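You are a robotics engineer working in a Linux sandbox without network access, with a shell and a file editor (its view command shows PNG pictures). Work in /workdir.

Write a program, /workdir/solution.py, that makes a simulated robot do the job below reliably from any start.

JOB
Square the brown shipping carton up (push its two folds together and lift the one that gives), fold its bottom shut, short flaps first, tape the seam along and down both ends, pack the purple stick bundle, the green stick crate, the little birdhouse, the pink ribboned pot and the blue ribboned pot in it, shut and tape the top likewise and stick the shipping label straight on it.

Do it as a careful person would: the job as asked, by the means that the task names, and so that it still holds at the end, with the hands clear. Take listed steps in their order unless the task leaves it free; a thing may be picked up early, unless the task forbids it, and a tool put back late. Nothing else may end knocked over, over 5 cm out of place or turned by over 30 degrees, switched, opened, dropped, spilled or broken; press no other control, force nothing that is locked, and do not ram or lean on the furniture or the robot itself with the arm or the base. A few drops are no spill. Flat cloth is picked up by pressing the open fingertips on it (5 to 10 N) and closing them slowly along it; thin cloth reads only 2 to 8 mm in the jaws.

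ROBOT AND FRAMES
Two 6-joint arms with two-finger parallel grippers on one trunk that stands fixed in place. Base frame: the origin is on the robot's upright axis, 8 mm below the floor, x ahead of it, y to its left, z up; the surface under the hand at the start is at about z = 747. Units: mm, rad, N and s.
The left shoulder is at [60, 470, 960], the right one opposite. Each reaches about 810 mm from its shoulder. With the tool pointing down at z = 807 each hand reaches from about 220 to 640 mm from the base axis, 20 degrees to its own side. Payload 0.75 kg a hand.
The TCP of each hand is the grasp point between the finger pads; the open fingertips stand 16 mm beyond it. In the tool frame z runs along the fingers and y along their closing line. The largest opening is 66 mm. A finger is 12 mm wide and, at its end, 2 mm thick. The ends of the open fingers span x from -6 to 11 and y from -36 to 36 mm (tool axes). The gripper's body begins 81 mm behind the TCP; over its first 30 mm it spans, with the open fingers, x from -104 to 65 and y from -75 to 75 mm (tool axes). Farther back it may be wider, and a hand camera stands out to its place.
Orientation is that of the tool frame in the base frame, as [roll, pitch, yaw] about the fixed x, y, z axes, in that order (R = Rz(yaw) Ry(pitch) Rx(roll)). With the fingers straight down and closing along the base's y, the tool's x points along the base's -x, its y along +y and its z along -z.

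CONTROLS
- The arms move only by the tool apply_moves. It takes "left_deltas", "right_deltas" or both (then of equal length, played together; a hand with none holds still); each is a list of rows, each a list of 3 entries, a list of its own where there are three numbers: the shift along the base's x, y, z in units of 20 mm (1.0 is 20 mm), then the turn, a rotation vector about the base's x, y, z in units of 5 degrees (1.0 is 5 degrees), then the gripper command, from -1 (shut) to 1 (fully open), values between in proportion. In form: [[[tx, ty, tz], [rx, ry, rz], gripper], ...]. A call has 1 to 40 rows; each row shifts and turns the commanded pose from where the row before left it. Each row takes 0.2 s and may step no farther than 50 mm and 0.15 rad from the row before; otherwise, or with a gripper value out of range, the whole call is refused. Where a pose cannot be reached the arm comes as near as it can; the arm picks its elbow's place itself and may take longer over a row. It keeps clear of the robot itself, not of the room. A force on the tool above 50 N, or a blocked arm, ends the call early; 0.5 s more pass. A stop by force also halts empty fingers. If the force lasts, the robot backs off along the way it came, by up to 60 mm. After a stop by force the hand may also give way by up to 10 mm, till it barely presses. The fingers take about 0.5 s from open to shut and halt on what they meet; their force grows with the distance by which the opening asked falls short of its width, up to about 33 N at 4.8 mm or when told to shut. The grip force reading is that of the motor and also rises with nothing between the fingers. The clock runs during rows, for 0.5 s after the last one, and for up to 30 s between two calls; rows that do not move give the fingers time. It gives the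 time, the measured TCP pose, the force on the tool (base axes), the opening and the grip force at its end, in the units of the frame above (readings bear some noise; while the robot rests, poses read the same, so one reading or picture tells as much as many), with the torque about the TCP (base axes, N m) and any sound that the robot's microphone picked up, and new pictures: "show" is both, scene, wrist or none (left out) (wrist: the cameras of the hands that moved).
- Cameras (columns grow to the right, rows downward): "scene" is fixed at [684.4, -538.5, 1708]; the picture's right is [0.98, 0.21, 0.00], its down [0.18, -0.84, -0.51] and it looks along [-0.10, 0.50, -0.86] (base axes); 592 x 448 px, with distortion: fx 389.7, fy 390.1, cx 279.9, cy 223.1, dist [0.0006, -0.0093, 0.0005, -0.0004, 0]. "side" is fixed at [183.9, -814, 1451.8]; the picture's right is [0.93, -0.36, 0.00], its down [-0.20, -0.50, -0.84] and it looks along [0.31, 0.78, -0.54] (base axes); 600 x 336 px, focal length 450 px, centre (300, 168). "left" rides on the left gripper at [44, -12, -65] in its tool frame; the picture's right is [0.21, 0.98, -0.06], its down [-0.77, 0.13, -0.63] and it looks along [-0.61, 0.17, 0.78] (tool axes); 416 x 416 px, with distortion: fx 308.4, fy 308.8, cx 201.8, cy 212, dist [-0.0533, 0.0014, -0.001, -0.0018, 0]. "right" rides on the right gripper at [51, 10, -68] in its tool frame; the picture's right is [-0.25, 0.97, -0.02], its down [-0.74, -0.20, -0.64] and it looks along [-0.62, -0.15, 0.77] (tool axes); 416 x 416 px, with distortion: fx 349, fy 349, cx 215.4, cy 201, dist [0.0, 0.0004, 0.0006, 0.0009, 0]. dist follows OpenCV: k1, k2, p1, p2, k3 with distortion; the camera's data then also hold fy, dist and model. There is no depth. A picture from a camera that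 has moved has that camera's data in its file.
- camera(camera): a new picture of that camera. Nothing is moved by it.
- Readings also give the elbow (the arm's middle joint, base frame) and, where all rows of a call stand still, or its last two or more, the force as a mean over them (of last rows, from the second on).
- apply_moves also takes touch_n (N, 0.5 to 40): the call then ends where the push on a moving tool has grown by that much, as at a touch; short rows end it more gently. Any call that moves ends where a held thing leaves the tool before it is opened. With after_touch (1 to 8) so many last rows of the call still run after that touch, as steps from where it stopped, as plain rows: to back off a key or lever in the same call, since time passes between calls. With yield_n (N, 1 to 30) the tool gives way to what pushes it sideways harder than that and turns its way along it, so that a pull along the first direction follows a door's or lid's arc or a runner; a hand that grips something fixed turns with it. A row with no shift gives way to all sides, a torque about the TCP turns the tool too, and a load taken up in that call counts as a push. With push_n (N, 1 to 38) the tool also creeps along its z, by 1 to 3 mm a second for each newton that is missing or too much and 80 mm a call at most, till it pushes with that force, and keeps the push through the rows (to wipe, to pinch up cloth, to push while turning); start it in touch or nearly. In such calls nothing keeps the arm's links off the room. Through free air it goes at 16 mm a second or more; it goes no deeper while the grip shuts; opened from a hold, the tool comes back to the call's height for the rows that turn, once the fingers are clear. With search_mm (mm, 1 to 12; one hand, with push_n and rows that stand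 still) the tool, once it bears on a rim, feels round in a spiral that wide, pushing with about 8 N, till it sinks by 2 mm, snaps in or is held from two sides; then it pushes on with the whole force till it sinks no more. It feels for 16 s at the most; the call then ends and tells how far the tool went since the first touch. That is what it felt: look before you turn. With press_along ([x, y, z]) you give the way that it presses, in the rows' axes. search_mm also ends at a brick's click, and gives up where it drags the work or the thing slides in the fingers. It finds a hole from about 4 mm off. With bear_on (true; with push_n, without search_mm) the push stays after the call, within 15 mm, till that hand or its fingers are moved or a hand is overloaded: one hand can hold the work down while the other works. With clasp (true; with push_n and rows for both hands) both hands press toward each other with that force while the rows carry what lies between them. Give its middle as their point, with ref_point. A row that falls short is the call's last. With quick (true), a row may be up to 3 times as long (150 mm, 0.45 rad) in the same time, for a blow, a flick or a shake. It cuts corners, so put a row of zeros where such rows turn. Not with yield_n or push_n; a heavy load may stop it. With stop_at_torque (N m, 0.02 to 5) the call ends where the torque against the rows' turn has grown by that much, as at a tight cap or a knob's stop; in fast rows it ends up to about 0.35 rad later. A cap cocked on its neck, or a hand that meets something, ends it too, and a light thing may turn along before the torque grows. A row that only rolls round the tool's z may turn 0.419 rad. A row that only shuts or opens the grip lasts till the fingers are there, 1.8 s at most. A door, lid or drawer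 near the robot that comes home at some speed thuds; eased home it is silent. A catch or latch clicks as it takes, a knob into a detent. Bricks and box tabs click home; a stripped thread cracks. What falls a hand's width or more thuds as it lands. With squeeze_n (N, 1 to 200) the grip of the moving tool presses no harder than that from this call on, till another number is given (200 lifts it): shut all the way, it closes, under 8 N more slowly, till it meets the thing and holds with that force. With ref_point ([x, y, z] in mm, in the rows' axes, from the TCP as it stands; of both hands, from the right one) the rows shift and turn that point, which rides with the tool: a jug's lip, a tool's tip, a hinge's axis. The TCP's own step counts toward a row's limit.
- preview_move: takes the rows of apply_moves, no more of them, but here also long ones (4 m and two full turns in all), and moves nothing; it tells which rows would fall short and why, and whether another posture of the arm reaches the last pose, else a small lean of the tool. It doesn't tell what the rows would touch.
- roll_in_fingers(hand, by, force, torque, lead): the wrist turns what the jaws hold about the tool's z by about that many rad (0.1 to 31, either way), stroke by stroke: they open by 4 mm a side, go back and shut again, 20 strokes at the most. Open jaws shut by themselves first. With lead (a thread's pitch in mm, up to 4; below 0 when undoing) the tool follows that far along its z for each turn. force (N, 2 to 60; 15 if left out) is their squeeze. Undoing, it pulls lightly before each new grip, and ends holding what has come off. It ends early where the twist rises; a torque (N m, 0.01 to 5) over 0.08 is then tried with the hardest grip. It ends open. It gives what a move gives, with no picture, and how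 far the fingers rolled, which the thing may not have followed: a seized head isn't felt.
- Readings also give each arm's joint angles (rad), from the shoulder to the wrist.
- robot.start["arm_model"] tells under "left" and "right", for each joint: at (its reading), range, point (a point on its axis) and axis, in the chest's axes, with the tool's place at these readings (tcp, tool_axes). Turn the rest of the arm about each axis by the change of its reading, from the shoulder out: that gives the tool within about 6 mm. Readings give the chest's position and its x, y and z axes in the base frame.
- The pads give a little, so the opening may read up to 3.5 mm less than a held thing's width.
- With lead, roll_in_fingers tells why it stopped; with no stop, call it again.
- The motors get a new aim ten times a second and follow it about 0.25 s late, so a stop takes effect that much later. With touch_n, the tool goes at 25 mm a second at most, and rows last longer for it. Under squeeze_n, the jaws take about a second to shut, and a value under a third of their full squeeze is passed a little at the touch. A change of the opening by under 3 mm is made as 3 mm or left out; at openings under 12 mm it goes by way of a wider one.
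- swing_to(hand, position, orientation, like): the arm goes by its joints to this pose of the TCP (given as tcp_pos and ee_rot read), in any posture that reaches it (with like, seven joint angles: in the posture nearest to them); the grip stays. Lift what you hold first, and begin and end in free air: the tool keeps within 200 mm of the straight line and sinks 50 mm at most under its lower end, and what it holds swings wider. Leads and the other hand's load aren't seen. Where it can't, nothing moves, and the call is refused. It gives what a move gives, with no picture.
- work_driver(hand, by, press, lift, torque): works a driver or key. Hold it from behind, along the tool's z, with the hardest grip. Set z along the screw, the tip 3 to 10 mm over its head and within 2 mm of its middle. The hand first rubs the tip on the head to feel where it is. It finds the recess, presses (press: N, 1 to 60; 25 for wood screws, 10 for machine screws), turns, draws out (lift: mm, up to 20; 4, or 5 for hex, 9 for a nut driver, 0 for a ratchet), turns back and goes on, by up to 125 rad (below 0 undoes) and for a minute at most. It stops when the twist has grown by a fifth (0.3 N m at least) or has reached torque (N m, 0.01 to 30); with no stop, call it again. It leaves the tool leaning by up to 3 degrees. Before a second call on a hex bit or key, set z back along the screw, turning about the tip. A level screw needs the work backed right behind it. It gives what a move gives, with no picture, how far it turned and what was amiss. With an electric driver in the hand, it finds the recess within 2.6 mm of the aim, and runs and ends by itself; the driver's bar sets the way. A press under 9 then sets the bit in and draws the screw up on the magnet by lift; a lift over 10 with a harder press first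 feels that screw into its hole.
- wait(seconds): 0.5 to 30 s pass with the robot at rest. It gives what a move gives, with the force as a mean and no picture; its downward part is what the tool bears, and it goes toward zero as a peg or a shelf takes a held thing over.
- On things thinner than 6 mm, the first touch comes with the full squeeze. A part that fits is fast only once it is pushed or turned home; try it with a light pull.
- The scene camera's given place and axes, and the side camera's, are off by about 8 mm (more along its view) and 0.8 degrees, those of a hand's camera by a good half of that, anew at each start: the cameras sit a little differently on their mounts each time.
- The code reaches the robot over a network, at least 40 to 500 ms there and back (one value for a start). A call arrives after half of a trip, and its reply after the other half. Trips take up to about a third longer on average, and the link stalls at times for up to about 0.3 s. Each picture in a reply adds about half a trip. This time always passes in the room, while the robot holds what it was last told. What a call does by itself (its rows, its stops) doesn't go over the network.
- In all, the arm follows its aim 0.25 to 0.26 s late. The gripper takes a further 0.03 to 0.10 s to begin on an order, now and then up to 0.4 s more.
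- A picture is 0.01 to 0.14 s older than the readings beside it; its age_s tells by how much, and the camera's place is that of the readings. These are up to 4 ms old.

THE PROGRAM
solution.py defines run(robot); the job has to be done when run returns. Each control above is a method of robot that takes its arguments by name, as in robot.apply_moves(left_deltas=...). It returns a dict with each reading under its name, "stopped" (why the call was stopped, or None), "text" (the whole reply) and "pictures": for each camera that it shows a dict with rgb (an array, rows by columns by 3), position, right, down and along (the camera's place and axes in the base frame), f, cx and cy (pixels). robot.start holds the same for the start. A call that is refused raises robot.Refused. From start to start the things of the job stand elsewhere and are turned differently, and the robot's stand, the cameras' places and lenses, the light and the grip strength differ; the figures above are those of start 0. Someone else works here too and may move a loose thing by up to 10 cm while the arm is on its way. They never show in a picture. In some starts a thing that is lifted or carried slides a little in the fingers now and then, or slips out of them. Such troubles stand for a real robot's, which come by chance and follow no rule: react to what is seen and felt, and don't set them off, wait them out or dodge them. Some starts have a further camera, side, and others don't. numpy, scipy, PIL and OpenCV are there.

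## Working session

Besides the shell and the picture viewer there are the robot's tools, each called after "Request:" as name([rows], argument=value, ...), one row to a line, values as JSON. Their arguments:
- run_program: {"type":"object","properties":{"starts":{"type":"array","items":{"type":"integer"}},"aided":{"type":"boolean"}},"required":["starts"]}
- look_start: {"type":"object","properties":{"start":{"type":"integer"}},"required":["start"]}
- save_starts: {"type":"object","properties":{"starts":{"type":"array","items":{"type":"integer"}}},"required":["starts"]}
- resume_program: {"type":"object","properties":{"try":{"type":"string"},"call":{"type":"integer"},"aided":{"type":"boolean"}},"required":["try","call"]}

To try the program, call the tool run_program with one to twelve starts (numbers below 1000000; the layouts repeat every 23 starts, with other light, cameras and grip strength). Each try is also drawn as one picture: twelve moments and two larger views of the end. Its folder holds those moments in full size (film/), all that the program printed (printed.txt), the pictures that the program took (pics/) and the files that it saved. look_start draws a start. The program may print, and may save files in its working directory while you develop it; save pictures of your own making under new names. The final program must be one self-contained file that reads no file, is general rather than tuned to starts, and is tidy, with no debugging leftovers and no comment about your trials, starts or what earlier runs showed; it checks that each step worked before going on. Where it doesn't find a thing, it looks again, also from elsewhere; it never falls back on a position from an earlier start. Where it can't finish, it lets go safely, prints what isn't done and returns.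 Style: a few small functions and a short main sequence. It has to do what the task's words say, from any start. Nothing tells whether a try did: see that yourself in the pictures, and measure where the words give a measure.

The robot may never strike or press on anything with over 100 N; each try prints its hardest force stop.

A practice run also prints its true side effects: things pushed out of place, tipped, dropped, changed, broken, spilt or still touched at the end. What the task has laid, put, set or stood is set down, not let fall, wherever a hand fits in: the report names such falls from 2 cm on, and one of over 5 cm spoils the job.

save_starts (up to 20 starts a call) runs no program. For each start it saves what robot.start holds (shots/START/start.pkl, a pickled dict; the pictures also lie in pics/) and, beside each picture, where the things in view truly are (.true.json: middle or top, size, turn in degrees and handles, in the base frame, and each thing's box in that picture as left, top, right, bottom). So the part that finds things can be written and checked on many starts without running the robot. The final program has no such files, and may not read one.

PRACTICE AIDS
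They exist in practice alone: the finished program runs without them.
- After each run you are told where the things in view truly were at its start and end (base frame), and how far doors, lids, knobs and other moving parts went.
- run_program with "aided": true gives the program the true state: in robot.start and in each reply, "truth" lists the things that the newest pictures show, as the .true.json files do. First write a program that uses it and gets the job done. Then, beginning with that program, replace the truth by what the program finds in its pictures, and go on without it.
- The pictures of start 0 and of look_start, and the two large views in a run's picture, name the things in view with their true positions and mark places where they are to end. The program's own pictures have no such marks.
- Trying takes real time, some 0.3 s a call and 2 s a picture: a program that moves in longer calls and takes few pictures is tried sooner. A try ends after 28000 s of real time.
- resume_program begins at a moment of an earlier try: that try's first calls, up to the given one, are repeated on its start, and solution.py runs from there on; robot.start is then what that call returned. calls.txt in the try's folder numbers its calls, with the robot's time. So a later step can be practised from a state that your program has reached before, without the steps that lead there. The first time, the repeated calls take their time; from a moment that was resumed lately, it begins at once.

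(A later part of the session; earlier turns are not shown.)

```bash
cd /workdir && cat src/e_sight.py
```

```text
# ---------------------------------------------------------------- finding things

# Colours by the logarithms of red and of blue over green.
COLOURS = {"grey": (0, 0), "table": (-0.22, 0.13), "pale": (0.05, -0.15), "brown": (0.2, -0.3), "purple": (0.6, 0.75), "green": (-0.42, -0.7),
           "pink": (0.95, 0.47), "blue": (-0.75, 0.58), "red": (0.78, -0.05)}
SHADES = [*COLOURS, "white", "dark"]
CARDBOARD = "brown or pale, maybe purple green pink blue"


def balance(camera, views):
    """Takes a camera's grey from its own fingers, the only part of its pictures that is always dark."""
    pictures = np.array([view.rgb for view in views if view.camera is camera])
    brightest = pictures.max((0, 3))
    fingers = ndimage.binary_erosion(brightest < cv2.threshold(brightest, 0, 1, cv2.THRESH_OTSU)[0], iterations=5)
    camera.grey = pictures[:, fingers].mean((0, 1))


@lru_cache(64)
def classified(view):
    """Each pixel's place in the list of shades; the camera's own fingers count as dark."""
    rgb = (cv2.GaussianBlur(view.rgb, (0, 0), 0.6) / view.camera.grey + 0.03).astype(np.float32)
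    tint = np.log(rgb[..., ::2] / rgb[..., 1:2])
    nearest = np.argmin([((tint - colour) ** 2).sum(-1) for colour in COLOURS.values()], 0)
    dark = ndimage.binary_opening((nearest == 0) & (rgb[..., 1] < 1.9), iterations=2)
    white = cv2.morphologyEx(np.uint8((nearest <= 1) & (rgb[..., 0] > 2.6)), cv2.MORPH_CLOSE, np.ones((7, 7)))
    tool = view.camera.arm.pose_at(view.motors)
    fingers = silhouette(view, [tool(finger_points(view.opening, side)[:30]) for side in (1, -1)])
    return np.select([fingers > 0, white > 0, dark], [SHADES.index(shade) for shade in ("dark", "white", "dark")], nearest)


@lru_cache(64)
def evidence(view, colour):
    """From 1 where a pixel has one of these colours to -1 where not; the dark robot may hide anything."""
    sure = colour.partition("maybe")[0]
    votes = np.float32([1 if shade in sure else 0 if shade in colour + "dark" else -1 for shade in SHADES])
    return cv2.GaussianBlur(votes[classified(view)], (0, 0), 1.2)


def silhouette(view, parts):
    canvas = np.zeros(view.rgb.shape[:2], np.uint8)
    for part in parts:
        corners = (np.clip(view.project(part), -3000, 3000) * 16).astype(np.int32)
        cv2.fillConvexPoly(canvas, cv2.convexHull(corners), 1, shift=4)
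    return canvas


def support(views, colour, parts):
    """How many pixels speak for a body of these convex parts, less those that speak against it."""
    masks = [silhouette(view, parts) for view in views]
    return sum(cv2.mean(evidence(view, colour), mask)[0] * cv2.countNonZero(mask) for view, mask in zip(views, masks))


def likeness(views, colour, parts):
    """From 0 to 1: how well a body's outline fits the patch of its colour."""
    hits, misses = 0, 30
    for view in views:
        votes, inside = evidence(view, colour), silhouette(view, parts)
        around = cv2.dilate(inside, np.ones((21, 21))) > inside
        hits += votes[inside > 0].clip(0).sum()
        misses += votes[around].clip(0).sum() - votes[inside > 0].clip(None, 0).sum()
    return hits / (hits + misses)


def climb(score, start, steps, rounds=(1, -0.5, 0.3)):
    """The best values near the start; those with no step stay."""
    values, steps = np.array(start, float), np.diag(steps)[np.flatnonzero(steps)]
    for size in rounds:
        simplex = np.eye(len(steps) + 1)[:, 1:] * size
        values = values + minimize(lambda x: -score(values + x @ steps), simplex[0], method="Nelder-Mead",
                                   options=dict(initial_simplex=simplex, xatol=abs(size) / 8, fatol=np.inf)).x @ steps
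    return values


def level(x, y, z, yaw):
    return Pose((x, y, z), turn(Z, yaw))


def chart(views, colour, height):
    """Spots 5 mm apart on a level, and the mean evidence of a colour at each."""
    spots = grid(np.arange(100, 900, 5), np.arange(-700, 700, 5), (height,)).reshape(160, 280, 3)
    total, weights = 0, 0.05
    for view in views:
        votes = cv2.remap(evidence(view, colour), view.project(spots).astype(np.float32), None, cv2.INTER_LINEAR)
        steepness = ((view.pose.p[2] - height) / np.linalg.norm(view.pose.p - spots, axis=-1)) ** 4
        total, weights = total + votes * steepness, weights + np.abs(votes) * steepness
    return spots, total / weights


def showing(views, point, most=8):
    """The views that show a point best."""
    return sorted(views, key=lambda view: (np.abs(view.project(point) / view.camera.size - 0.5).max() > 0.5,
                                           unit(point - view.pose.p)[2]))[:most]


def disc(x, y, z, radius):
    return Block(Pose((x, y, z)), (2 * radius, 2 * radius, 0), radius).outline(0)


def upright(*size, radius=0):
    return [Block(Pose(Z * size[2] / 2), size, radius)]


# A thing's telling colour and the convex parts that have it, the turn that leaves them alike, its solid shape,
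# the least and most width in the fingers, the height of its frame above the table, and its weight.
Thing = namedtuple("Thing", "colour parts symmetry blocks widths height kg", defaults=(None, 0, 0.03))
THINGS = {
    "flat carton": Thing("brown or pale", [np.vstack([grid(span, (cut - 289.5, -50), (1, 13)), grid(span, (119.5 - cut,), (1, 7))])
                                   for span, cut in (((-47, 47), 0), ((-134, 134), 4))], 180,
                         [Block(Pose((0, -85, 6)), (272, 412, 12))]),
    "tape gun": Thing("red or pink", [disc(36, 8.5, 24, 37.4), grid((-151, -25), (-28, -8), (-12, 12))], 360,
                      [Block(Pose((36, 8.5, 0)), (110, 110, 56), 55), Block(Pose((-88, -18, 0)), (126, 24, 30)),
                       Block(level(112, -33, 0, -32), (92, 36, 56), 12)], (16, 28), 29, 0.3),
    "label": Thing("white, maybe pale", [grid((-57, 57), (-38, 38), (0,))], 180, [Block(Pose((35, 0, -38)), (110, 110, 76))], (-1, 3), 75),
    "purple stick bundle": Thing("purple", [grid((13 * end, 55 * end), (-15, 15), (1, 23)) for end in (1, -1)], 180,
                                 upright(112, 30, 24), (20, 42)),
    "green stick crate": Thing("green", [grid((x, 36), (y, 22), (4, 31)) * (end, end, 1) for x, y in ((-36, 13), (27, -22))
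                                         for end in (1, -1)], 180, upright(74, 48, 32), (40, 54)),
    "little birdhouse": Thing("green", [np.vstack([grid((0,), (-23, 23), (62,)), grid((x,), (-23, 23), (42,))])
                                        for x in (-23, 23)], 180, upright(50, 48, 62), (30, 56)),
    "pink ribboned pot": Thing("pink", [disc(0, 0, 57, 21)], 1, upright(50, 50, 61, radius=24), (40, 55)),
    "blue ribboned pot": Thing("blue", [disc(0, 0, 57, 21)], 1, upright(50, 50, 61, radius=24), (40, 55))}


def solids(name, pose):
    return [Block(pose @ block.pose, 2 * block.half, block.radius) for block in THINGS[name].blocks]


def locate(views, name, guess, region, climbing=0):
    """The pose of a thing within a region, level with a guess and turned like it, and how well it fits there."""
    colour, parts, symmetry = THINGS[name][:3]
    middle, found = np.mean(parts[0], 0), []
    spots, votes = chart(views, colour, guess(middle)[2])
    blur = np.ptp(np.vstack(parts)[:, :2], axis=0).min() / 15
    heat = ndimage.gaussian_filter(votes.clip(0), blur) - ndimage.gaussian_filter(votes.clip(0), 2 * blur)
    heat *= region.distance(spots) < 0
    peaks = (heat == ndimage.maximum_filter(heat, 7)) & (heat > max(0.5 * heat.max(), 0.05))
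    starts = [[(*spot - turn(Z, yaw) @ middle, yaw) for yaw in guess.yaw + np.arange(0, symmetry, 36)]
              for spot in spots[peaks][np.argsort(-heat[peaks])[:4]]]
    for group in starts + [[(*guess.p, guess.yaw)]]:
        seen = showing(views, level(*group[0])(middle))

        def score(values):
            return support(seen, colour, [level(*values)(part) for part in parts])

        rough = max((climb(score, start, (8, 8, 0, 12), [2]) for start in group), key=score)
        *place, yaw = climb(score, rough, (4, 4, climbing, 3))
        pose = level(*place, yaw - symmetry * np.round((yaw - guess.yaw) / symmetry))
        found.append((pose, likeness(seen, colour, [pose(part) for part in parts]) * (region.distance(pose.p) < 0)))
    return max(found, key=lambda option: option[1])


def remember(rig, name, pose):
    rig.things[name], rig.room[name] = pose, solids(name, pose)
    return pose


def overlook(rig, arm, target, bearing=0):
    """A list with a view of a target from above, from the arm's side or so many degrees round from there."""
    toward = turn(Z, -arm.side * bearing) @ unit((arm.mount - target) * (X + Y))
    return look(rig, arm, target, [target + toward * out + Z * up for out, up in ((110, 330), (190, 280), (260, 230))])


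def see(rig, name, views=()):
    """Finds a thing anew in these views, or else in further ones, and notes its place."""
    last, views = rig.things[name], list(views)
    arm = min(rig.arms, key=lambda arm: (bool(arm.held), np.linalg.norm(arm.mount - last.p)))
    for bearing in (0, 50, -50, None):
        pose, fit = locate(views, name, last, Block(last, (400, 400, 400), 200)) if views else (None, 0);views and seen_log(rig,name,pose,fit)
        if fit > 0.62:
            return remember(rig, name, pose)
        expect(bearing is not None, f"the {name} is not to be seen")
        views += overlook(rig, arm, last.p, bearing)


def fit_carton(views, guess, loose):
    """The carton that fits the views best, and how well; `loose` tells if its shear and each upper flap may differ."""
    def carton(values):
        box = Carton(Pose(guess.pose.p + (*values[:2], 0), turn(Z, values[2]) @ guess.pose.R), guess.shear + values[3],
                     np.minimum(guess.upper + values[4:], np.maximum(guess.upper, 90)), guess.lower)
        return box.but(pose=box.pose + Z * (guess.wall(FRONT).p - box.wall(FRONT).p))

    def score(values):
        return support(views, CARDBOARD, carton(values).panels()) - 0.5 * values[4:] @ values[4:]

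    rough = climb(score, np.zeros(8), (10, 10, 5, 6 * loose[0], 0, 0, 0, 0), (2, -1))
    box = carton(climb(score, rough, (3, 3, 1.5, *np.multiply(loose, (2, 8, 8, 8, 8)))))
    return box, likeness(views, CARDBOARD, box.panels())


def see_carton(rig, guess, arms, loose=(0, 1, 1, 1, 1)):
    """Finds the carton near a guess with the cameras of these hands, and notes it."""
    middle, views = guess.bulk()[0].pose.p, []
    rig.room["carton"] = guess.bulk()
    for arm, (ahead, aside) in product(arms, ((120, 220), (-80, 250))):
        views += look(rig, arm, middle, [middle + (ahead - less, (aside + less / 2) * arm.side, 300 - less) for less in (0, 40, 80)])
    box, fit = fit_carton(views, guess, loose);carton_log(rig,guess,box,fit,views)
    expect(fit > 0.85, "the carton does not stand as it should")
    rig.carton, rig.room["carton"] = box, box.bulk()
    return box


def table_top(views, flat):
    """The space over the table, as a block whose middle lies in the table's surface."""
    spots, votes = chart(views, "table pale brown purple green pink blue red", flat.p[2])
    patches = ndimage.label(ndimage.binary_opening(ndimage.gaussian_filter(votes, 1) > 0, iterations=3))[0]
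    bare = (patches == np.bincount(patches[patches > 0]).argmax()) & (chart(views, "table", flat.p[2])[1] > 0)
    middle, size, yaw = cv2.minAreaRect(spots[ndimage.binary_opening(bare, iterations=2)][:, :2].astype(np.float32))
    return Block(level(*middle, flat.p[2], yaw), (*size, 300))


def leaning_board(views, spots, table):
    """The board with the folding instructions; most of the spots that the views have in common lie on it."""
    def board(values):
        return Block(level(*values) @ Pose((0, 0, 137), turn(Y, 30)), (10, 430, 310))

    start = (*np.median(spots[(spots[:, 2] > table + 30) & (spots[:, 0] > 600)], 0)[:2], table, 0)
    seen = showing(views, vec(*start[:3]), 14)
    return board(climb(lambda values: support(seen, "white grey pale brown", [board(values).outline(-1, -0.3)]), start, (20, 20, 0, 4)))


def take_stock(rig):
    """Calibrates the arms and finds everything on the table."""
    rig.room = {"table": [Block(Pose((500, 0, 735)), (2000, 2000, 200))], "board": [Block(Pose((900, 0, 735)), (520, 2000, 600))]}
    views = survey(rig)
    spots = calibrate(rig.arms, views);keep(rig,views,spots)
    chart_table(rig, views, spots)


def chart_table(rig, views, spots):
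    for arm in rig.arms:
        balance(arm.camera, views)
    ahead = Pose((430, 0, 740))
    flat, fit = locate(views, "flat carton", ahead, Block(ahead, (700, 1000, 300)), 4)
    expect(fit > 0.85, "the flat carton is not to be seen")
    rig.table, height = table_top(views, flat), flat.p[2]
    rig.room = {"table": [Block(Pose((500, 0, height - 50)), (2000, 2000, 100))],
                "stand": [Block(Pose((0, 0, 735)), (360, 1400, 200))], "board": [leaning_board(views, spots, height)]}
    for name, thing in THINGS.items():
        pose, fit = locate(views, name, Pose(rig.table.pose.p + Z * thing.height), rig.table);seen_log(rig,name,pose,fit)
        remember(rig, name, pose)
        if fit < 0.7:
            see(rig, name)
    rig.place, rig.gun_home = level(380, -28, height, 33), rig.things["tape gun"]
```

```bash
cd /workdir && cat src/f_carry.py src/g_square.py
```

```text
# ---------------------------------------------------------------- handling loose things

SHUTTING, ROLLS, TILTS = [None, 0, 0, 0, 0], (1, -1), (0, 15, -15, 30, -30, 42, -42, 52, -52)
# The height at which each good is held, and the turn after which it can be held alike.
GOODS = {"purple stick bundle": (21, 180), "green stick crate": (27, 180), "little birdhouse": (42, 90),
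         "pink ribboned pot": (48, 20), "blue ribboned pot": (48, 20)}
GUN_GRIP = placed(TIP, vec(-37, -17, -8), axes(-Z, X))


def pad(side, opening=OPEN):
    """The end of one finger's pad, in the tool frame."""
    return TIP + Y * side * opening / 2


def pressing(spot, opening, force, heading, slant, roll):
    """The way of a hand that bears on a spot with its fingertips and leaves; it leans toward a heading."""
    touch = placed(TIP - X * roll * min(slant / 6, 6), spot, turn(Z, heading) @ turn(Y, slant) @ axes(-Z, -X * roll))
    return [[Step(touch + Z * 35, opening), touch, Step(touch, None, -Z * force)], [touch, touch + Z * 35]]


def braced(rig, arm, way, **pace):
    """Leads one arm along a way while the other stays where it is and takes up the sideways push."""
    other = rig.other(arm)
    forces = [other.force * Z - step.force * (X + Y) for step in steps_of(way)]
    rig.move({arm: way, other: [Step(other.aim, None, force) for force in forces]}, **pace)


def apart(a, b):
    """How far two poses differ, in mm at a hand's width from their origins."""
    return np.linalg.norm(a.p - b.p) + 50 * np.linalg.norm(a.R - b.R)


def approach(rig, name, plan):
    """Brings hands to the start of the ways planned for a thing's pose, anew if it has moved; returns the ways."""
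    for _ in range(4):
        before = rig.things[name]
        ways = plan(before)
        rig.travel(ways)
        now = see(rig, name, [snap(rig, arm) for arm in ways])
        if apart(now, before) < 15:
            ways = {arm: carried_along(way, now @ before.inv) for arm, way in ways.items()}
            rig.travel(ways)
            return ways
    raise Trouble(f"the {name} does not stay in its place")


def carried_along(way, motion):
    if isinstance(way, (list, tuple)):
        return [carried_along(leg, motion) for leg in way]
    step = Step.of(way)
    return Step(step.to and motion @ step.to, step.grip, motion.R @ step.force)


def reaching(name, grip):
    return [Step(grip @ Pose(-Z * 55) + Z * 25, min(THINGS[name].widths[1] + 20, OPEN)), Step(grip)]


def holding(name, tilt):
    return Pose(Z * (GOODS[name][0] - abs(tilt) / 7), turn(Y, tilt) @ DOWN)


def holds(name, tilt, skew=0):
    """The poses of a hand on a thing, in the thing's frame; it may be askew as far as the open jaws allow."""
    if name not in GOODS:
        return [GUN_GRIP @ Pose(R=turn(Z, skew))] * (tilt == 0 and abs(skew) < 20)
    step, width = GOODS[name][1], 2 * THINGS[name].blocks[0].half[1]
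    fits = abs(skew) <= min(OPEN - width, step / 2)
    return [Pose(R=turn(Z, angle + skew)) @ holding(name, tilt) for angle in range(0, 360, step) if fits]


def access(rig, arm, name, pose, tilt, blocks):
    return max(rig.leeway(arm, reaching(name, pose @ hold), blocks) for hold in holds(name, tilt))


def pick_up(rig, arm, name, grips):
    """Grips a thing with the first of these poses in its own frame that the hand has room for."""
    def plan(pose):
        return {arm: rig.choose(arm, (reaching(name, pose @ hold) for hold in grips), [name])}

    grip = approach(rig, name, plan)[arm][-1].to
    rig.go(arm, grip, speed=60)
    rig.settle(arm)
    rig.go(arm, SHUTTING);log(rig.robot.n,'grip',name,arm.name,arm.width)
    least, most = THINGS[name].widths
    expect(least <= arm.width <= most, f"the fingers did not shut on the {name} as they should")
    arm.held, arm.hold = name, rig.things[name].inv @ grip
    arm.cargo = np.vstack([block.outline(-1, 1) for block in solids(name, arm.hold.inv)])
    arm.load = THINGS[name].kg, arm.hold.inv(X * 10)
    del rig.room[name]


def lower(rig, arm, grip, wider):
    """Sets down what a hand holds and opens the fingers by so much; returns where the thing then stands."""
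    name, pose = arm.held, grip @ arm.hold.inv
    rig.go(arm, grip + Z * 15, speed=80)
    rig.go(arm, Step(grip + -Z, None, -2 * Z), speed=40)
    arm.unload()
    rig.go(arm, Step(grip, min(arm.width + wider, OPEN)), None, None)
    return remember(rig, name, pose)


def set_down(rig, arm, pose):
    """Carries what a hand holds to a pose on the table and leaves it there."""
    name, grip = arm.held, pose @ arm.hold
    rig.travel({arm: [grip + Z * 70, grip]})
    lower(rig, arm, grip, 25)
    rig.go(arm, reaching(name, grip)[0].to, speed=80)
    see(rig, name, [snap(rig, arm)])


# ---------------------------------------------------------------- squaring and turning the carton

NAIL = vec(8, 0, 16)
# By how many degrees the carton is opened and tipped and the left hand leans, and the hands' push.
BREAKING = [(5, 0, 17, 12), (8, 0, 17, 18), (15, 0, 17, 16), (27, 0, 17, 12)]
SQUARING = [(40, 0, 17, 10), (60, 1, 18, 8), (75, 6, 24, 7), (90, 14, 30, 7), (107, 25, 36, 7), (128, 37, 44, 8),
            (107, 23, 38, 5), (92, 12, 33, 3), (80, 6, 28, 1), (68, 3, 22, 0)]


def squeezing(flat, rows, gap=0, lifts=(0, 0)):
    """The ways of both hands, each with the edges of its fingertips on one of the carton's two folds."""
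    def steps(opened, tipped, lean, force):
        foot = vec(0, -120 - 115 * (1 - np.cos(np.radians(min(opened, 75)))), CARD)
        folds = foot + turn(X, tipped) @ Y * 240, foot - turn(X, tipped - opened) @ Y * 170
        return [Step(flat @ placed(NAIL, fold + vec(0, side * gap, lift), turn(X, -side * tilt) @ turn(Z, 90 * side) @ DOWN),
                     16, flat.R @ unit(folds[1] - folds[0]) * force * side)
                for side, fold, tilt, lift in zip((1, -1), folds, (lean, 8), lifts)]

    return list(zip(*(steps(*row) for row in rows)))


def beside_folds(flat, force, gap, lifts):
    return squeezing(flat, [(2, 0, 17, force)], gap, lifts)


def squaring(flat):
    return list(zip(beside_folds(flat, 0, 9, (100, 100)), beside_folds(flat, 0, 9, (0, 0)), squeezing(flat, SQUARING)))


def break_open(rig, flat, height):
    """Pushes the folds together and lifts the right one; tells whether the carton gave.

    It gives only if the fingertips bear on the creases themselves, so their heights are taken from the table."""
    def nails():
        return np.array([flat.inv(arm.pose(NAIL)) for arm in rig.arms])

    rig.both(beside_folds(flat, 0, 9, (12, 6)), speed=90)
    rig.settle(*rig.arms)
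    rig.both([Step(step.to, None, -3 * Z) for step, in beside_folds(flat, 0, 9, (-4, -12))], speed=25)
    wanted = nails()[:, 2] + (0.3, height)
    lifts = wanted - (CARD, CARD + 6)
    for _ in range(4):
        rig.both(beside_folds(flat, 0, 9, lifts), speed=25)
        rig.both(beside_folds(flat, 3, 0, lifts), speed=25)
        miss = nails()[:, 2] - wanted
        if np.abs(miss).max() < 0.9:
            break
        lifts -= miss
    rig.both(beside_folds(flat, 8, 0, lifts))
    span = np.linalg.norm(np.diff(nails(), axis=0));log(rig.robot.n,'wanted',wanted,'miss',miss,'span %.0f'%span)
    if span > 398:
        for row in BREAKING:
            rig.both(squeezing(flat, [row], 0, lifts), speed=30)
        log('  span %.0f'%np.linalg.norm(np.diff(nails(), axis=0)))
        if 6 < span - np.linalg.norm(np.diff(nails(), axis=0)) < 24:
            return True
    rig.both(beside_folds(flat, 4, 0, lifts), speed=50)
    for lift in (5, 100):
        rig.both(beside_folds(flat, 0, 12, (lift, lift)))
    return False


def opened(flat):
    """The tube that a flat carton springs back to once it has been squared."""
    return Carton(flat @ Pose((0, -112, 81), turn(Y, -90)), 24)


def square_up(rig):
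    for height in (7, 9, 5.5, 8, 10.5, 7):
        approach(rig, "flat carton", lambda pose: dict(zip(rig.arms, squaring(pose))))
        flat = rig.things["flat carton"]
        if break_open(rig, flat, height):
            break
    else:
        raise Trouble("neither fold of the carton gives")
    rig.both(squeezing(flat, SQUARING), speed=60, rate=25)
    for gap, lifts in ((12, (10, 10)), (30, (110, 60))):
        rig.both(squeezing(flat, SQUARING[-1:], gap, lifts))
    del rig.room["flat carton"], rig.things["flat carton"]
    see_carton(rig, opened(flat), rig.arms, (1, 0, 0, 0, 0))


def carried(box, end):
    """Poses of the carton from one rest to another, clear of the table in between."""
    def lowest(pose):
        return box.but(pose=pose).bulk()[0].outline(-1, 1)[:, 2].min()

    poses = [box.pose.toward(end, part) for part in np.linspace(0, 1, 7)]
    return [pose + Z * (lowest(end) + 22 - lowest(pose)) for pose in poses] + [end + -Z * 2]


def upending(box, place, slant, along, roll):
    """The way of a hand that takes the lying carton by its uppermost flap, stands it at a place and leaves."""
    grip = box.pose.inv @ box.flap(BACK, -8) @ placed(TIP, vec(0, along, 52), turn(X, slant) @ axes(-Z, y=X * roll))
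    before, after = (pose @ grip @ Pose(-Z * 60) for pose in (box.pose, place))
    return [[Step(before, 50), box.pose @ grip, SHUTTING], [pose @ grip for pose in carried(box, place)],
            [None, 50, 50, 50, after]]


def upendings(box, place):
    return (upending(box, place, *style) for style in product((-15, -30, 0, -45), (60, 30), (1, -1)))


def stand_up(rig):
    """Stands the tube on its top flaps."""
    box, place = rig.carton, rig.place + Z * FLAP_END
    park(rig, rig.right)
    way = rig.choose(rig.left, upendings(box, place), ["carton"], 10)
    rig.travel({rig.left: way})
    rig.go(rig.left, way, speed=70, rate=25)
    see_carton(rig, Carton(place, 12), rig.arms, (1, 1, 1, 1, 1))


def toppling(box, place, pitch):
    """The way of a hand that takes the upturned carton by the end of a flap it stands on, lays it down and leaves."""
    grip = placed(TIP, vec(-HALF_WIDTH, -91, 24 - FLAP_END), turn(X, -pitch) @ axes(Y, y=-X))
    return [[Step(box.pose @ (grip + vec(0, -55, 110)), 30), box.pose @ (grip + -Y * 50)],
            [Step(box.pose @ grip, None, box.pose.R @ Y * 3), SHUTTING, box.pose @ grip],
            [pose @ grip for pose in carried(box, place)],
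            [Step(place @ (grip + -X * 6), 16), None, None, place @ (grip + vec(-6, -65, 15))]]


def lying_down(place):
    """The carton on its side, open toward the robot, and its pose there as seen from its other end."""
    pose = Pose(place.p + (20, 15, HALF_WIDTH + CARD / 2), turn(Y, -90))
    return Carton(pose, lower=SHUT), pose @ Pose(R=turn(Y, 180))


def turn_over(rig):
    """Stands the carton on its taped bottom: the right hand lays it down and the left one takes it from there."""
    left, right = rig.arms
    box, (lying, toppled), place = rig.carton, lying_down(rig.place), rig.place + Z * LID
    bear, lift = rig.choose(left, (pressing(box.pose((-60, 30, LID)), 30, 22, box.pose.yaw + 90, *style)
                                   for style in product((30, 15), (1, -1))), ["carton", "other arm"])
    near, take, lay, leave = rig.choose(right, (toppling(box, toppled, pitch) for pitch in (32, 38, 26)),
                                        ["carton", "table", "other arm"], 10)
    rig.travel({right: [near, take, lay, leave], left: [bear, lift]})
    rig.go(left, bear, speed=60)
    rig.go(right, near)
    rig.settle(right)
    braced(rig, right, take, speed=35);log(rig.robot.n,'topple',right.width)
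    rig.go(left, lift)
    expect(right.width > 1, "the fingers missed the flap that the carton stands on")
    park(rig, left)
    rig.go(right, lay, speed=70, rate=25)
    rig.room["carton"] = lying.bulk()
    way = rig.choose(left, upendings(lying, place), ["carton"], 10)
    rig.travel({left: way})
    rig.go(left, way[0], speed=60);log(rig.robot.n,'handed',left.width,right.width);probe(rig,'handed')
    rig.go(right, leave, speed=50)
    park(rig, right)
    rig.go(left, way[1:], speed=70, rate=25)
    see_carton(rig, lying.but(pose=place), rig.arms)
```

```bash
cd /workdir && cat src/h_fold.py src/i_tape.py src/j_pack.py
```

```text
# ---------------------------------------------------------------- folding the flaps

SLANTS = (0, 15, -15, 30, -30)


def on_flap(box, side, roll, angle, opening, lean=0, force=0, slant=0, along=0, reach=73):
    """A step with the outer fingertip on a flap; the hand leans outward, and is slanted along the hinge."""
    flap = box.flap(side, angle)
    R = box.wall(side).R @ turn(Y, lean) @ turn(X, -slant) @ axes(-Z, y=X * roll)
    finger = pad(roll, max(opening, CARD)) + X * roll * np.clip(slant / 6, -6, 6)
    return Step(placed(finger, flap((CARD / 2, along, reach)), R), opening, -flap.R[:, 0] * force)


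def shifted(step, shift, opening=None):
    return Step(step.to + shift, step.grip if opening is None else opening)


def astride(box, side, step, opening):
    """The steps that set open jaws over a flap's edge and bring it to a step made for an upright flap."""
    away = box.flap(side, box.upper[side])(Z * 88) - box.flap(side, 0)(Z * 88)
    return [shifted(step, shift, opening) for shift in (away + Z * 45, away, 0)]


def spreading(box, side, slant, roll):
    """The way of a hand that bends a flap outward from within."""
    def push(angle, force):
        flap = box.flap(side, angle)
        R = box.wall(side).R @ turn(X, -slant) @ axes(-Z, y=X * roll)
        return Step(placed(pad(roll, CARD), flap((-CARD / 2, 0, 66)), R), 0, flap.R[:, 0] * force)

    first, last = push(box.upper[side] + 16, 0), push(-25, 0)
    return [[shifted(first, Z * 60), first, push(0, 1), push(-20, 2), push(-40, 3), push(-60, 3), push(-80, 4)],
            [push(-55, 1), last, shifted(last, Z * 70)]]


def gathering(box, side, slant, roll):
    """The way of a hand that stands a spread flap up again, leaning out just enough for its neighbours."""
    upright = on_flap(box, side, roll, 0, 0, slant=slant)
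    return [[astride(box, side, upright, 45), on_flap(box, side, roll, 8, 45, 0, 3, slant)],
            [shifted(upright, 0, 45), shifted(upright, Z * 50, 45)]]


def tucking(found, box, side, slant, roll):
    """The way of a hand that pinches a short flap, squares the tube at its place, folds the flap in and leaves."""
    rows = [(0, 0, 0, 0), (15, 0, 0, 0), (17, 30, 0, 2), (28, 34, 3, 3), (45, 34, 10, 4), (65, 26, 20, 5),
            (85, 16, 27, 5), (103, 16, 25, 6), (95, 16, 25, 5), (70, 16, 20, 0)]
    *tuck, ease = [on_flap(box, side, roll, *row, np.interp(row[0], (25, 85), (slant, 0))) for row in rows]
    return [astride(found, side, on_flap(found, side, roll, 0, 0, slant=slant), 45), [0, 0, 0, *tuck],
            [ease, shifted(on_flap(box, side, roll, 50, 16, 20, 0, slant), Z * 62)]]


def closing_back(box, slant):
    """The way of a hand that holds the left flap down with one finger while its jaws bend the back flap over it,
    and then shuts that flap until its open jaws stand across the seam, a fingertip on each long flap."""
    def fork(angle, opening, reach, force=0):
        grip = placed(TIP, vec(0, 64, reach), turn(X, -slant) @ axes(-Z, y=X))
        return Step(box.flap(BACK, angle) @ grip, opening, -Z * force)

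    rows = [(15, 20, -20, 0, slant, 62, 12), (5, OPEN, 0, 0, slant, 62, 14), (8, OPEN, 0, 0, slant, 62, 62)]
    rows += [(angle, OPEN, 6, 3 + angle / 12, slant, 62, 66 - angle / 8) for angle in (25, 45, 60, 75, 88)]
    return [[fork(0, 56, 108), fork(0, 56, 50), fork(0, 56, 5, 5), fork(0, 14, 5, 5), fork(22, 11, 6, 5), fork(44, 11, 9, 5)],
            [on_flap(box, BACK, 1, *row) for row in rows + [(90, OPEN, 0, 24, slant, 62, 54)]]]


def closing_front(box, roll):
    """The way of a hand that pushes the front flap shut, opposite the other hand, bears on it and leaves."""
    def push(angle, force):
        return on_flap(box, FRONT, roll, angle, 0, 35, force, 25, -22, 62)

    shut = [push(angle, np.interp(angle, (-5, 15, 90), (0, 4.5, 10))) for angle in np.linspace(box.upper[FRONT] - 17, 90, 8)]
    return [[shifted(shut[0], Z * 50), *shut, push(90, 18)], [push(90, 0), shifted(push(90, 0), Z * 80)]]


def approach_flaps(rig, sides, make, slants=SLANTS):
    """Brings each hand to the start of a way for its flap; returns the legs of both ways in pairs."""
    ways = {arm: rig.choose(arm, (make(side, *style) for style in product(slants, ROLLS)), ("carton", "other arm"))
            for arm, side in zip(rig.arms, sides)}
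    rig.travel(ways)
    return zip(*ways.values())


def fold_shut(rig, place):
    """Folds the upper flaps shut with the carton at a place, short ones first; the left hand stays on the seam."""
    left, right = rig.arms
    box = rig.carton.but(pose=place, shear=0)
    enter, tuck, leave = approach_flaps(rig, (LEFT, RIGHT), partial(tucking, rig.carton, box))
    rig.both(enter, speed=60);probe(rig,'enter')
    rig.both(tuck, speed=60);probe(rig,'tucked')
    rig.go(left, leave[0])
    box = see_carton(rig, box.but(upper=box.upper * (1, 0, 1, 0) + (0, 55, 0, 95)), [left], (0, 1, 0, 1, 0))
    fork, shut_back = back = rig.choose(left, (closing_back(box, slant) for slant in (58, 64, 52, 68, 48)), ("carton", "other arm"), 22)
    rig.travel({left: back})
    rig.go(left, fork, speed=60);probe(rig,'fork')
    rig.go(right, leave[1])
    shut_front, leave = front = rig.choose(right, (closing_front(box, roll) for roll in ROLLS), ("carton",))
    rig.travel({right: front})
    braced(rig, right, shut_front, speed=60);probe(rig,'front')
    braced(rig, left, shut_back, speed=60)
    rig.go(right, leave);probe(rig,'shut')
    see_shut(rig, [right])


def see_shut(rig, arms):
    box = see_carton(rig, rig.carton.but(upper=SHUT), arms, (0, 1, 0, 1, 0))
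    expect(box.upper.min() > 75, "the long flaps are not shut")
    return box


# ---------------------------------------------------------------- taping

ROLLER = vec(140, -50, 0)
# The roller's place along the seam and above the lid, the gun's tilt, and its push along the seam and upward.
UP_FIRST_END = [(-185, 30, -30), (-175, -52, -30), (-150, -52, -30), (-136, -52, -30, 6), (-136, -25, -30, 6, 2), (-136, -5, -30, 4, 2)]
TO_MIDDLE = [(-136, 22, -30, 0, 2), (-118, 22, -30, 1, 1), (-116, 15, -28, 1, -6), (-90, 15, -15, 2, -7), (-50, 15, 0, 2, -7),
             (15, 15, 0, 2, -7)]
TO_LAST_END = [(70, 15, 15, 2, -7), (116, 15, 40, 2, -6), (130, 15, 48, 2), (147, 12, 52, 2)]
DOWN_LAST_END = [(147, -8, 55, 0, -1), (136, -10, 55, -6, -1), (136, -52, 55, -6, -1)]
TEARING_OFF = [(150, -46, 50), (155, 30, 30), (160, 85, 20)]


def rolling(box, rows):
    """Steps that lead the gun's roller in the plane of the seam; it tapes toward the left wall."""
    def step(along, height, tilt, forward=0, upward=0):
        gun = box.pose @ placed(ROLLER, vec(0, along, LID + height), turn(X, -tilt) @ axes(-X, x=-Z))
        return Step(gun @ GUN_GRIP, None, box.pose.R @ vec(0, forward, upward))

    return [step(*row) for row in rows]


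def take_gun(rig):
    pick_up(rig, rig.right, "tape gun", [GUN_GRIP])
    rig.right.contact = GUN_GRIP.inv(ROLLER)
    rig.go(rig.right, rig.right.goal + Z * 70, speed=80)


def step_aside(rig, box):
    """Moves the hand on the seam to a place beside it, out of the gun's path."""
    left = rig.left
    way = rig.choose(left, (pressing(box.pose((57, 45, LID)), OPEN, 20, box.pose.yaw + 30, slant, -1) for slant in (50, 58, 42)),
                     ("carton", "other arm"))
    rig.go(left, left.goal, left.goal + Z * 35, speed=60)
    rig.travel({left: way})
    rig.go(left, way[0], speed=60)


def lay_tape(rig, way, pushes=(1,)):
    """Rolls the gun along a way, with each of these shares of its push until tape is heard coming off the roll."""
    for push in pushes:
        rig.heard.clear()
        braced(rig, rig.right, [Step(step.to, None, step.force * push) for step in way], speed=35);log('   roller',ints(rig.carton.pose.inv(rig.right.pose(rig.right.contact))-Z*LID))
        if any("rip" in sounds for sounds in rig.heard):
            return
    raise Trouble("no tape comes off the roll")


def tape_tints(views, box):
    """At spots along the seam and down both ends: how much more orange the seam looks than the card beside it."""
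    spots = [Pose((0, along, LID)) for along in range(-108, 109, 12)]
    spots += [Pose((0, end * (HALF_LENGTH + 2), LID - down), turn(X, -90 * end)) for end in (-1, 1) for down in (18, 30)]
    patches = np.array([grid(x + np.arange(-8, 9, 2), range(-5, 6), (0,)) for x in (-12, 12, -40, 40)])
    tints = np.zeros(len(spots))
    for (k, spot), view in product(enumerate(box.pose @ spot for spot in spots), views):
        pixels = view.project(spot(patches)).astype(np.float32)
        if unit(view.pose.p - spot.p) @ spot.R[:, 2] > 0.25:
            clear = cv2.remap(evidence(view, "brown pale red"), pixels, None, cv2.INTER_LINEAR).min(1) > 0.5
            tint = np.log(cv2.remap(view.rgb, pixels, None, cv2.INTER_LINEAR).mean(1) + 1) @ (1, 0, -1)
            tints[k] = max(tints[k], *(tint[:2] - tint[2:]) * clear[:2] * clear[2:])
    return tints


def tape_seam(rig, rest):
    """Tapes up one end, along the seam that the left hand holds shut, and down the other end."""
    left, right = rig.arms
    box = rig.carton
    take_gun(rig)
    up, half, onward, down, off = way = [rolling(box, rows) for rows in (UP_FIRST_END, TO_MIDDLE, TO_LAST_END, DOWN_LAST_END, TEARING_OFF)]
    rig.travel({right: way});gun_in_hand(rig)
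    lay_tape(rig, up, (1, 1.5, 2))
    lay_tape(rig, half)
    step_aside(rig, box)
    lay_tape(rig, onward)
    lay_tape(rig, down, (1, 1.5, 2))
    braced(rig, right, off, speed=35);probe(rig,'down');gun_in_hand(rig)
    rig.go(left, left.goal, left.goal + Z * 60)
    set_down(rig, right, rest)
    see_shut(rig, rig.arms)


# ---------------------------------------------------------------- packing

Berth = namedtuple("Berth", "arm tilt pose room points")
FLOOR, SPREAD = -RIM + CARD / 2, -38


def berths(rig, box, name, gone):
    """Where in the carton a good could be set down, by which arm and with which tilt of the hand."""
    block, found = THINGS[name].blocks[0], []
    spots = grid(np.linspace(-48, 48, 9), np.linspace(-84, 84, 15), (FLOOR,))
    lining = box.but(pose=Pose()).lining()
    for arm, tilt in product(rig.arms, TILTS):
        leeway = access(rig, arm, name, rig.things[name], tilt, rig.blocks(arm, (name, "other arm", *gone))) + 7
        grip = holding(name, tilt)
        shape = np.vstack([block.outline(-0.5), grip(hand_points(2 * block.half[1] + 12))])
        lowest = shape[np.argsort(shape[:, 2])[:70]]
        for R in [turn(Z, yaw) for yaw in range(0, 360, 15)] if leeway > 2 else ():
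            wrists = box.pose(spots + R @ grip(-Z * HAND)) + Z * 100 - arm.mount
            room = np.minimum((REACH - np.linalg.norm(wrists, axis=1)) * 0.7, leeway)
            room = np.minimum(room, clearance(spots[:, None] + shape @ R.T, lining))
            found += [Berth(arm, tilt, Pose(spots[k], R), room[k], spots[k] + lowest @ R.T)
                      for k in np.flatnonzero(room > 2)]
    return found


def arranged(options, placed_last, gap, chance):
    """A berth for each good in turn such that all keep this gap, or None."""
    left = {}
    for name, spots in options.items():
        room = clearance(np.array([spot.points for spot in spots]), placed_last) if placed_last else [gap] * len(spots)
        left[name] = [spot for spot, space in zip(spots, room) if min(space, spot.room) >= gap]
        if not left[name]:
            return None
    if not left:
        return {}
    name = next(iter(left))
    spots = left.pop(name)
    for k in chance.permutation(len(spots))[:3 + len(left)]:
        rest = arranged(left, solids(name, spots[k].pose), gap, chance)
        if rest is not None:
            return {name: spots[k], **rest}
    return None


def stowage(rig, box):
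    """The roomiest berths for the goods on the table, beside those that are packed."""
    names = [name for name in GOODS if name not in rig.packed]
    options = {name: berths(rig, box, name, names[:k]) for k, name in enumerate(names)}
    packed = [block for item in rig.packed.items() for block in solids(*item)]
    for gap in np.arange(12, 1, -0.5) if all(options.values()) else ():
        plan = arranged(options, packed, gap, np.random.default_rng(int(2 * gap)))
        if plan is not None:
            log('stowage',gap,*[f'{b.arm.name[0]}{b.tilt}{ints([*b.pose.p[:2],b.pose.yaw])}' for b in plan.values()])
            return plan
    raise Trouble("the goods find no room in the carton")


def stow(rig, name, berth):
    arm = berth.arm
    pick_up(rig, arm, name, holds(name, berth.tilt))
    rig.go(arm, arm.goal + Z * 70, speed=80)
    down = rig.carton.pose @ berth.pose @ holding(name, berth.tilt)
    above = down + Z * 185 + 40 * unit((arm.mount - down.p) * (X + Y))
    rig.travel({arm: [above, down + Z * 100, down]})
    rig.go(arm, down + Z * 100)
    rig.settle(arm)
    rig.packed[name] = rig.carton.pose.inv @ lower(rig, arm, down, 12)
    rig.go(arm, down + Z * 100, above, speed=80);stowed_log(rig,arm,name)


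def spread_flaps(rig):
    """Bends the flaps outward, out of the hands' way."""
    for sides, slants in (((LEFT, RIGHT), SLANTS), ((BACK, FRONT), (38, 45))):
        box = rig.carton
        if box.upper[list(sides)].max() > SPREAD + 15:
            for leg in approach_flaps(rig, sides, partial(spreading, box), slants):
                rig.both(leg, speed=70)
            park(rig, *rig.arms)
            see_carton(rig, box.but(upper=np.where(np.isin(range(4), sides), SPREAD, box.upper)), rig.arms)


def pack(rig):
    spread_flaps(rig)
    for name in GOODS:
        if name not in rig.packed:
            see(rig, name)
    for name, berth in stowage(rig, rig.carton).items():
        park(rig, rig.other(berth.arm))
        stow(rig, name, berth)
        see_carton(rig, rig.carton, rig.arms)


def gather_flaps(rig):
    """Stands the long flaps up again."""
    box = rig.carton
    if box.upper[[BACK, FRONT]].min() < -22:
        for leg in approach_flaps(rig, (BACK, FRONT), partial(gathering, box), (35, 45)):
            rig.both(leg, speed=70)
        park(rig, *rig.arms)
        see_carton(rig, box.but(upper=box.upper * (0, 1, 0, 1) - (10, 0, 10, 0)), rig.arms)
```

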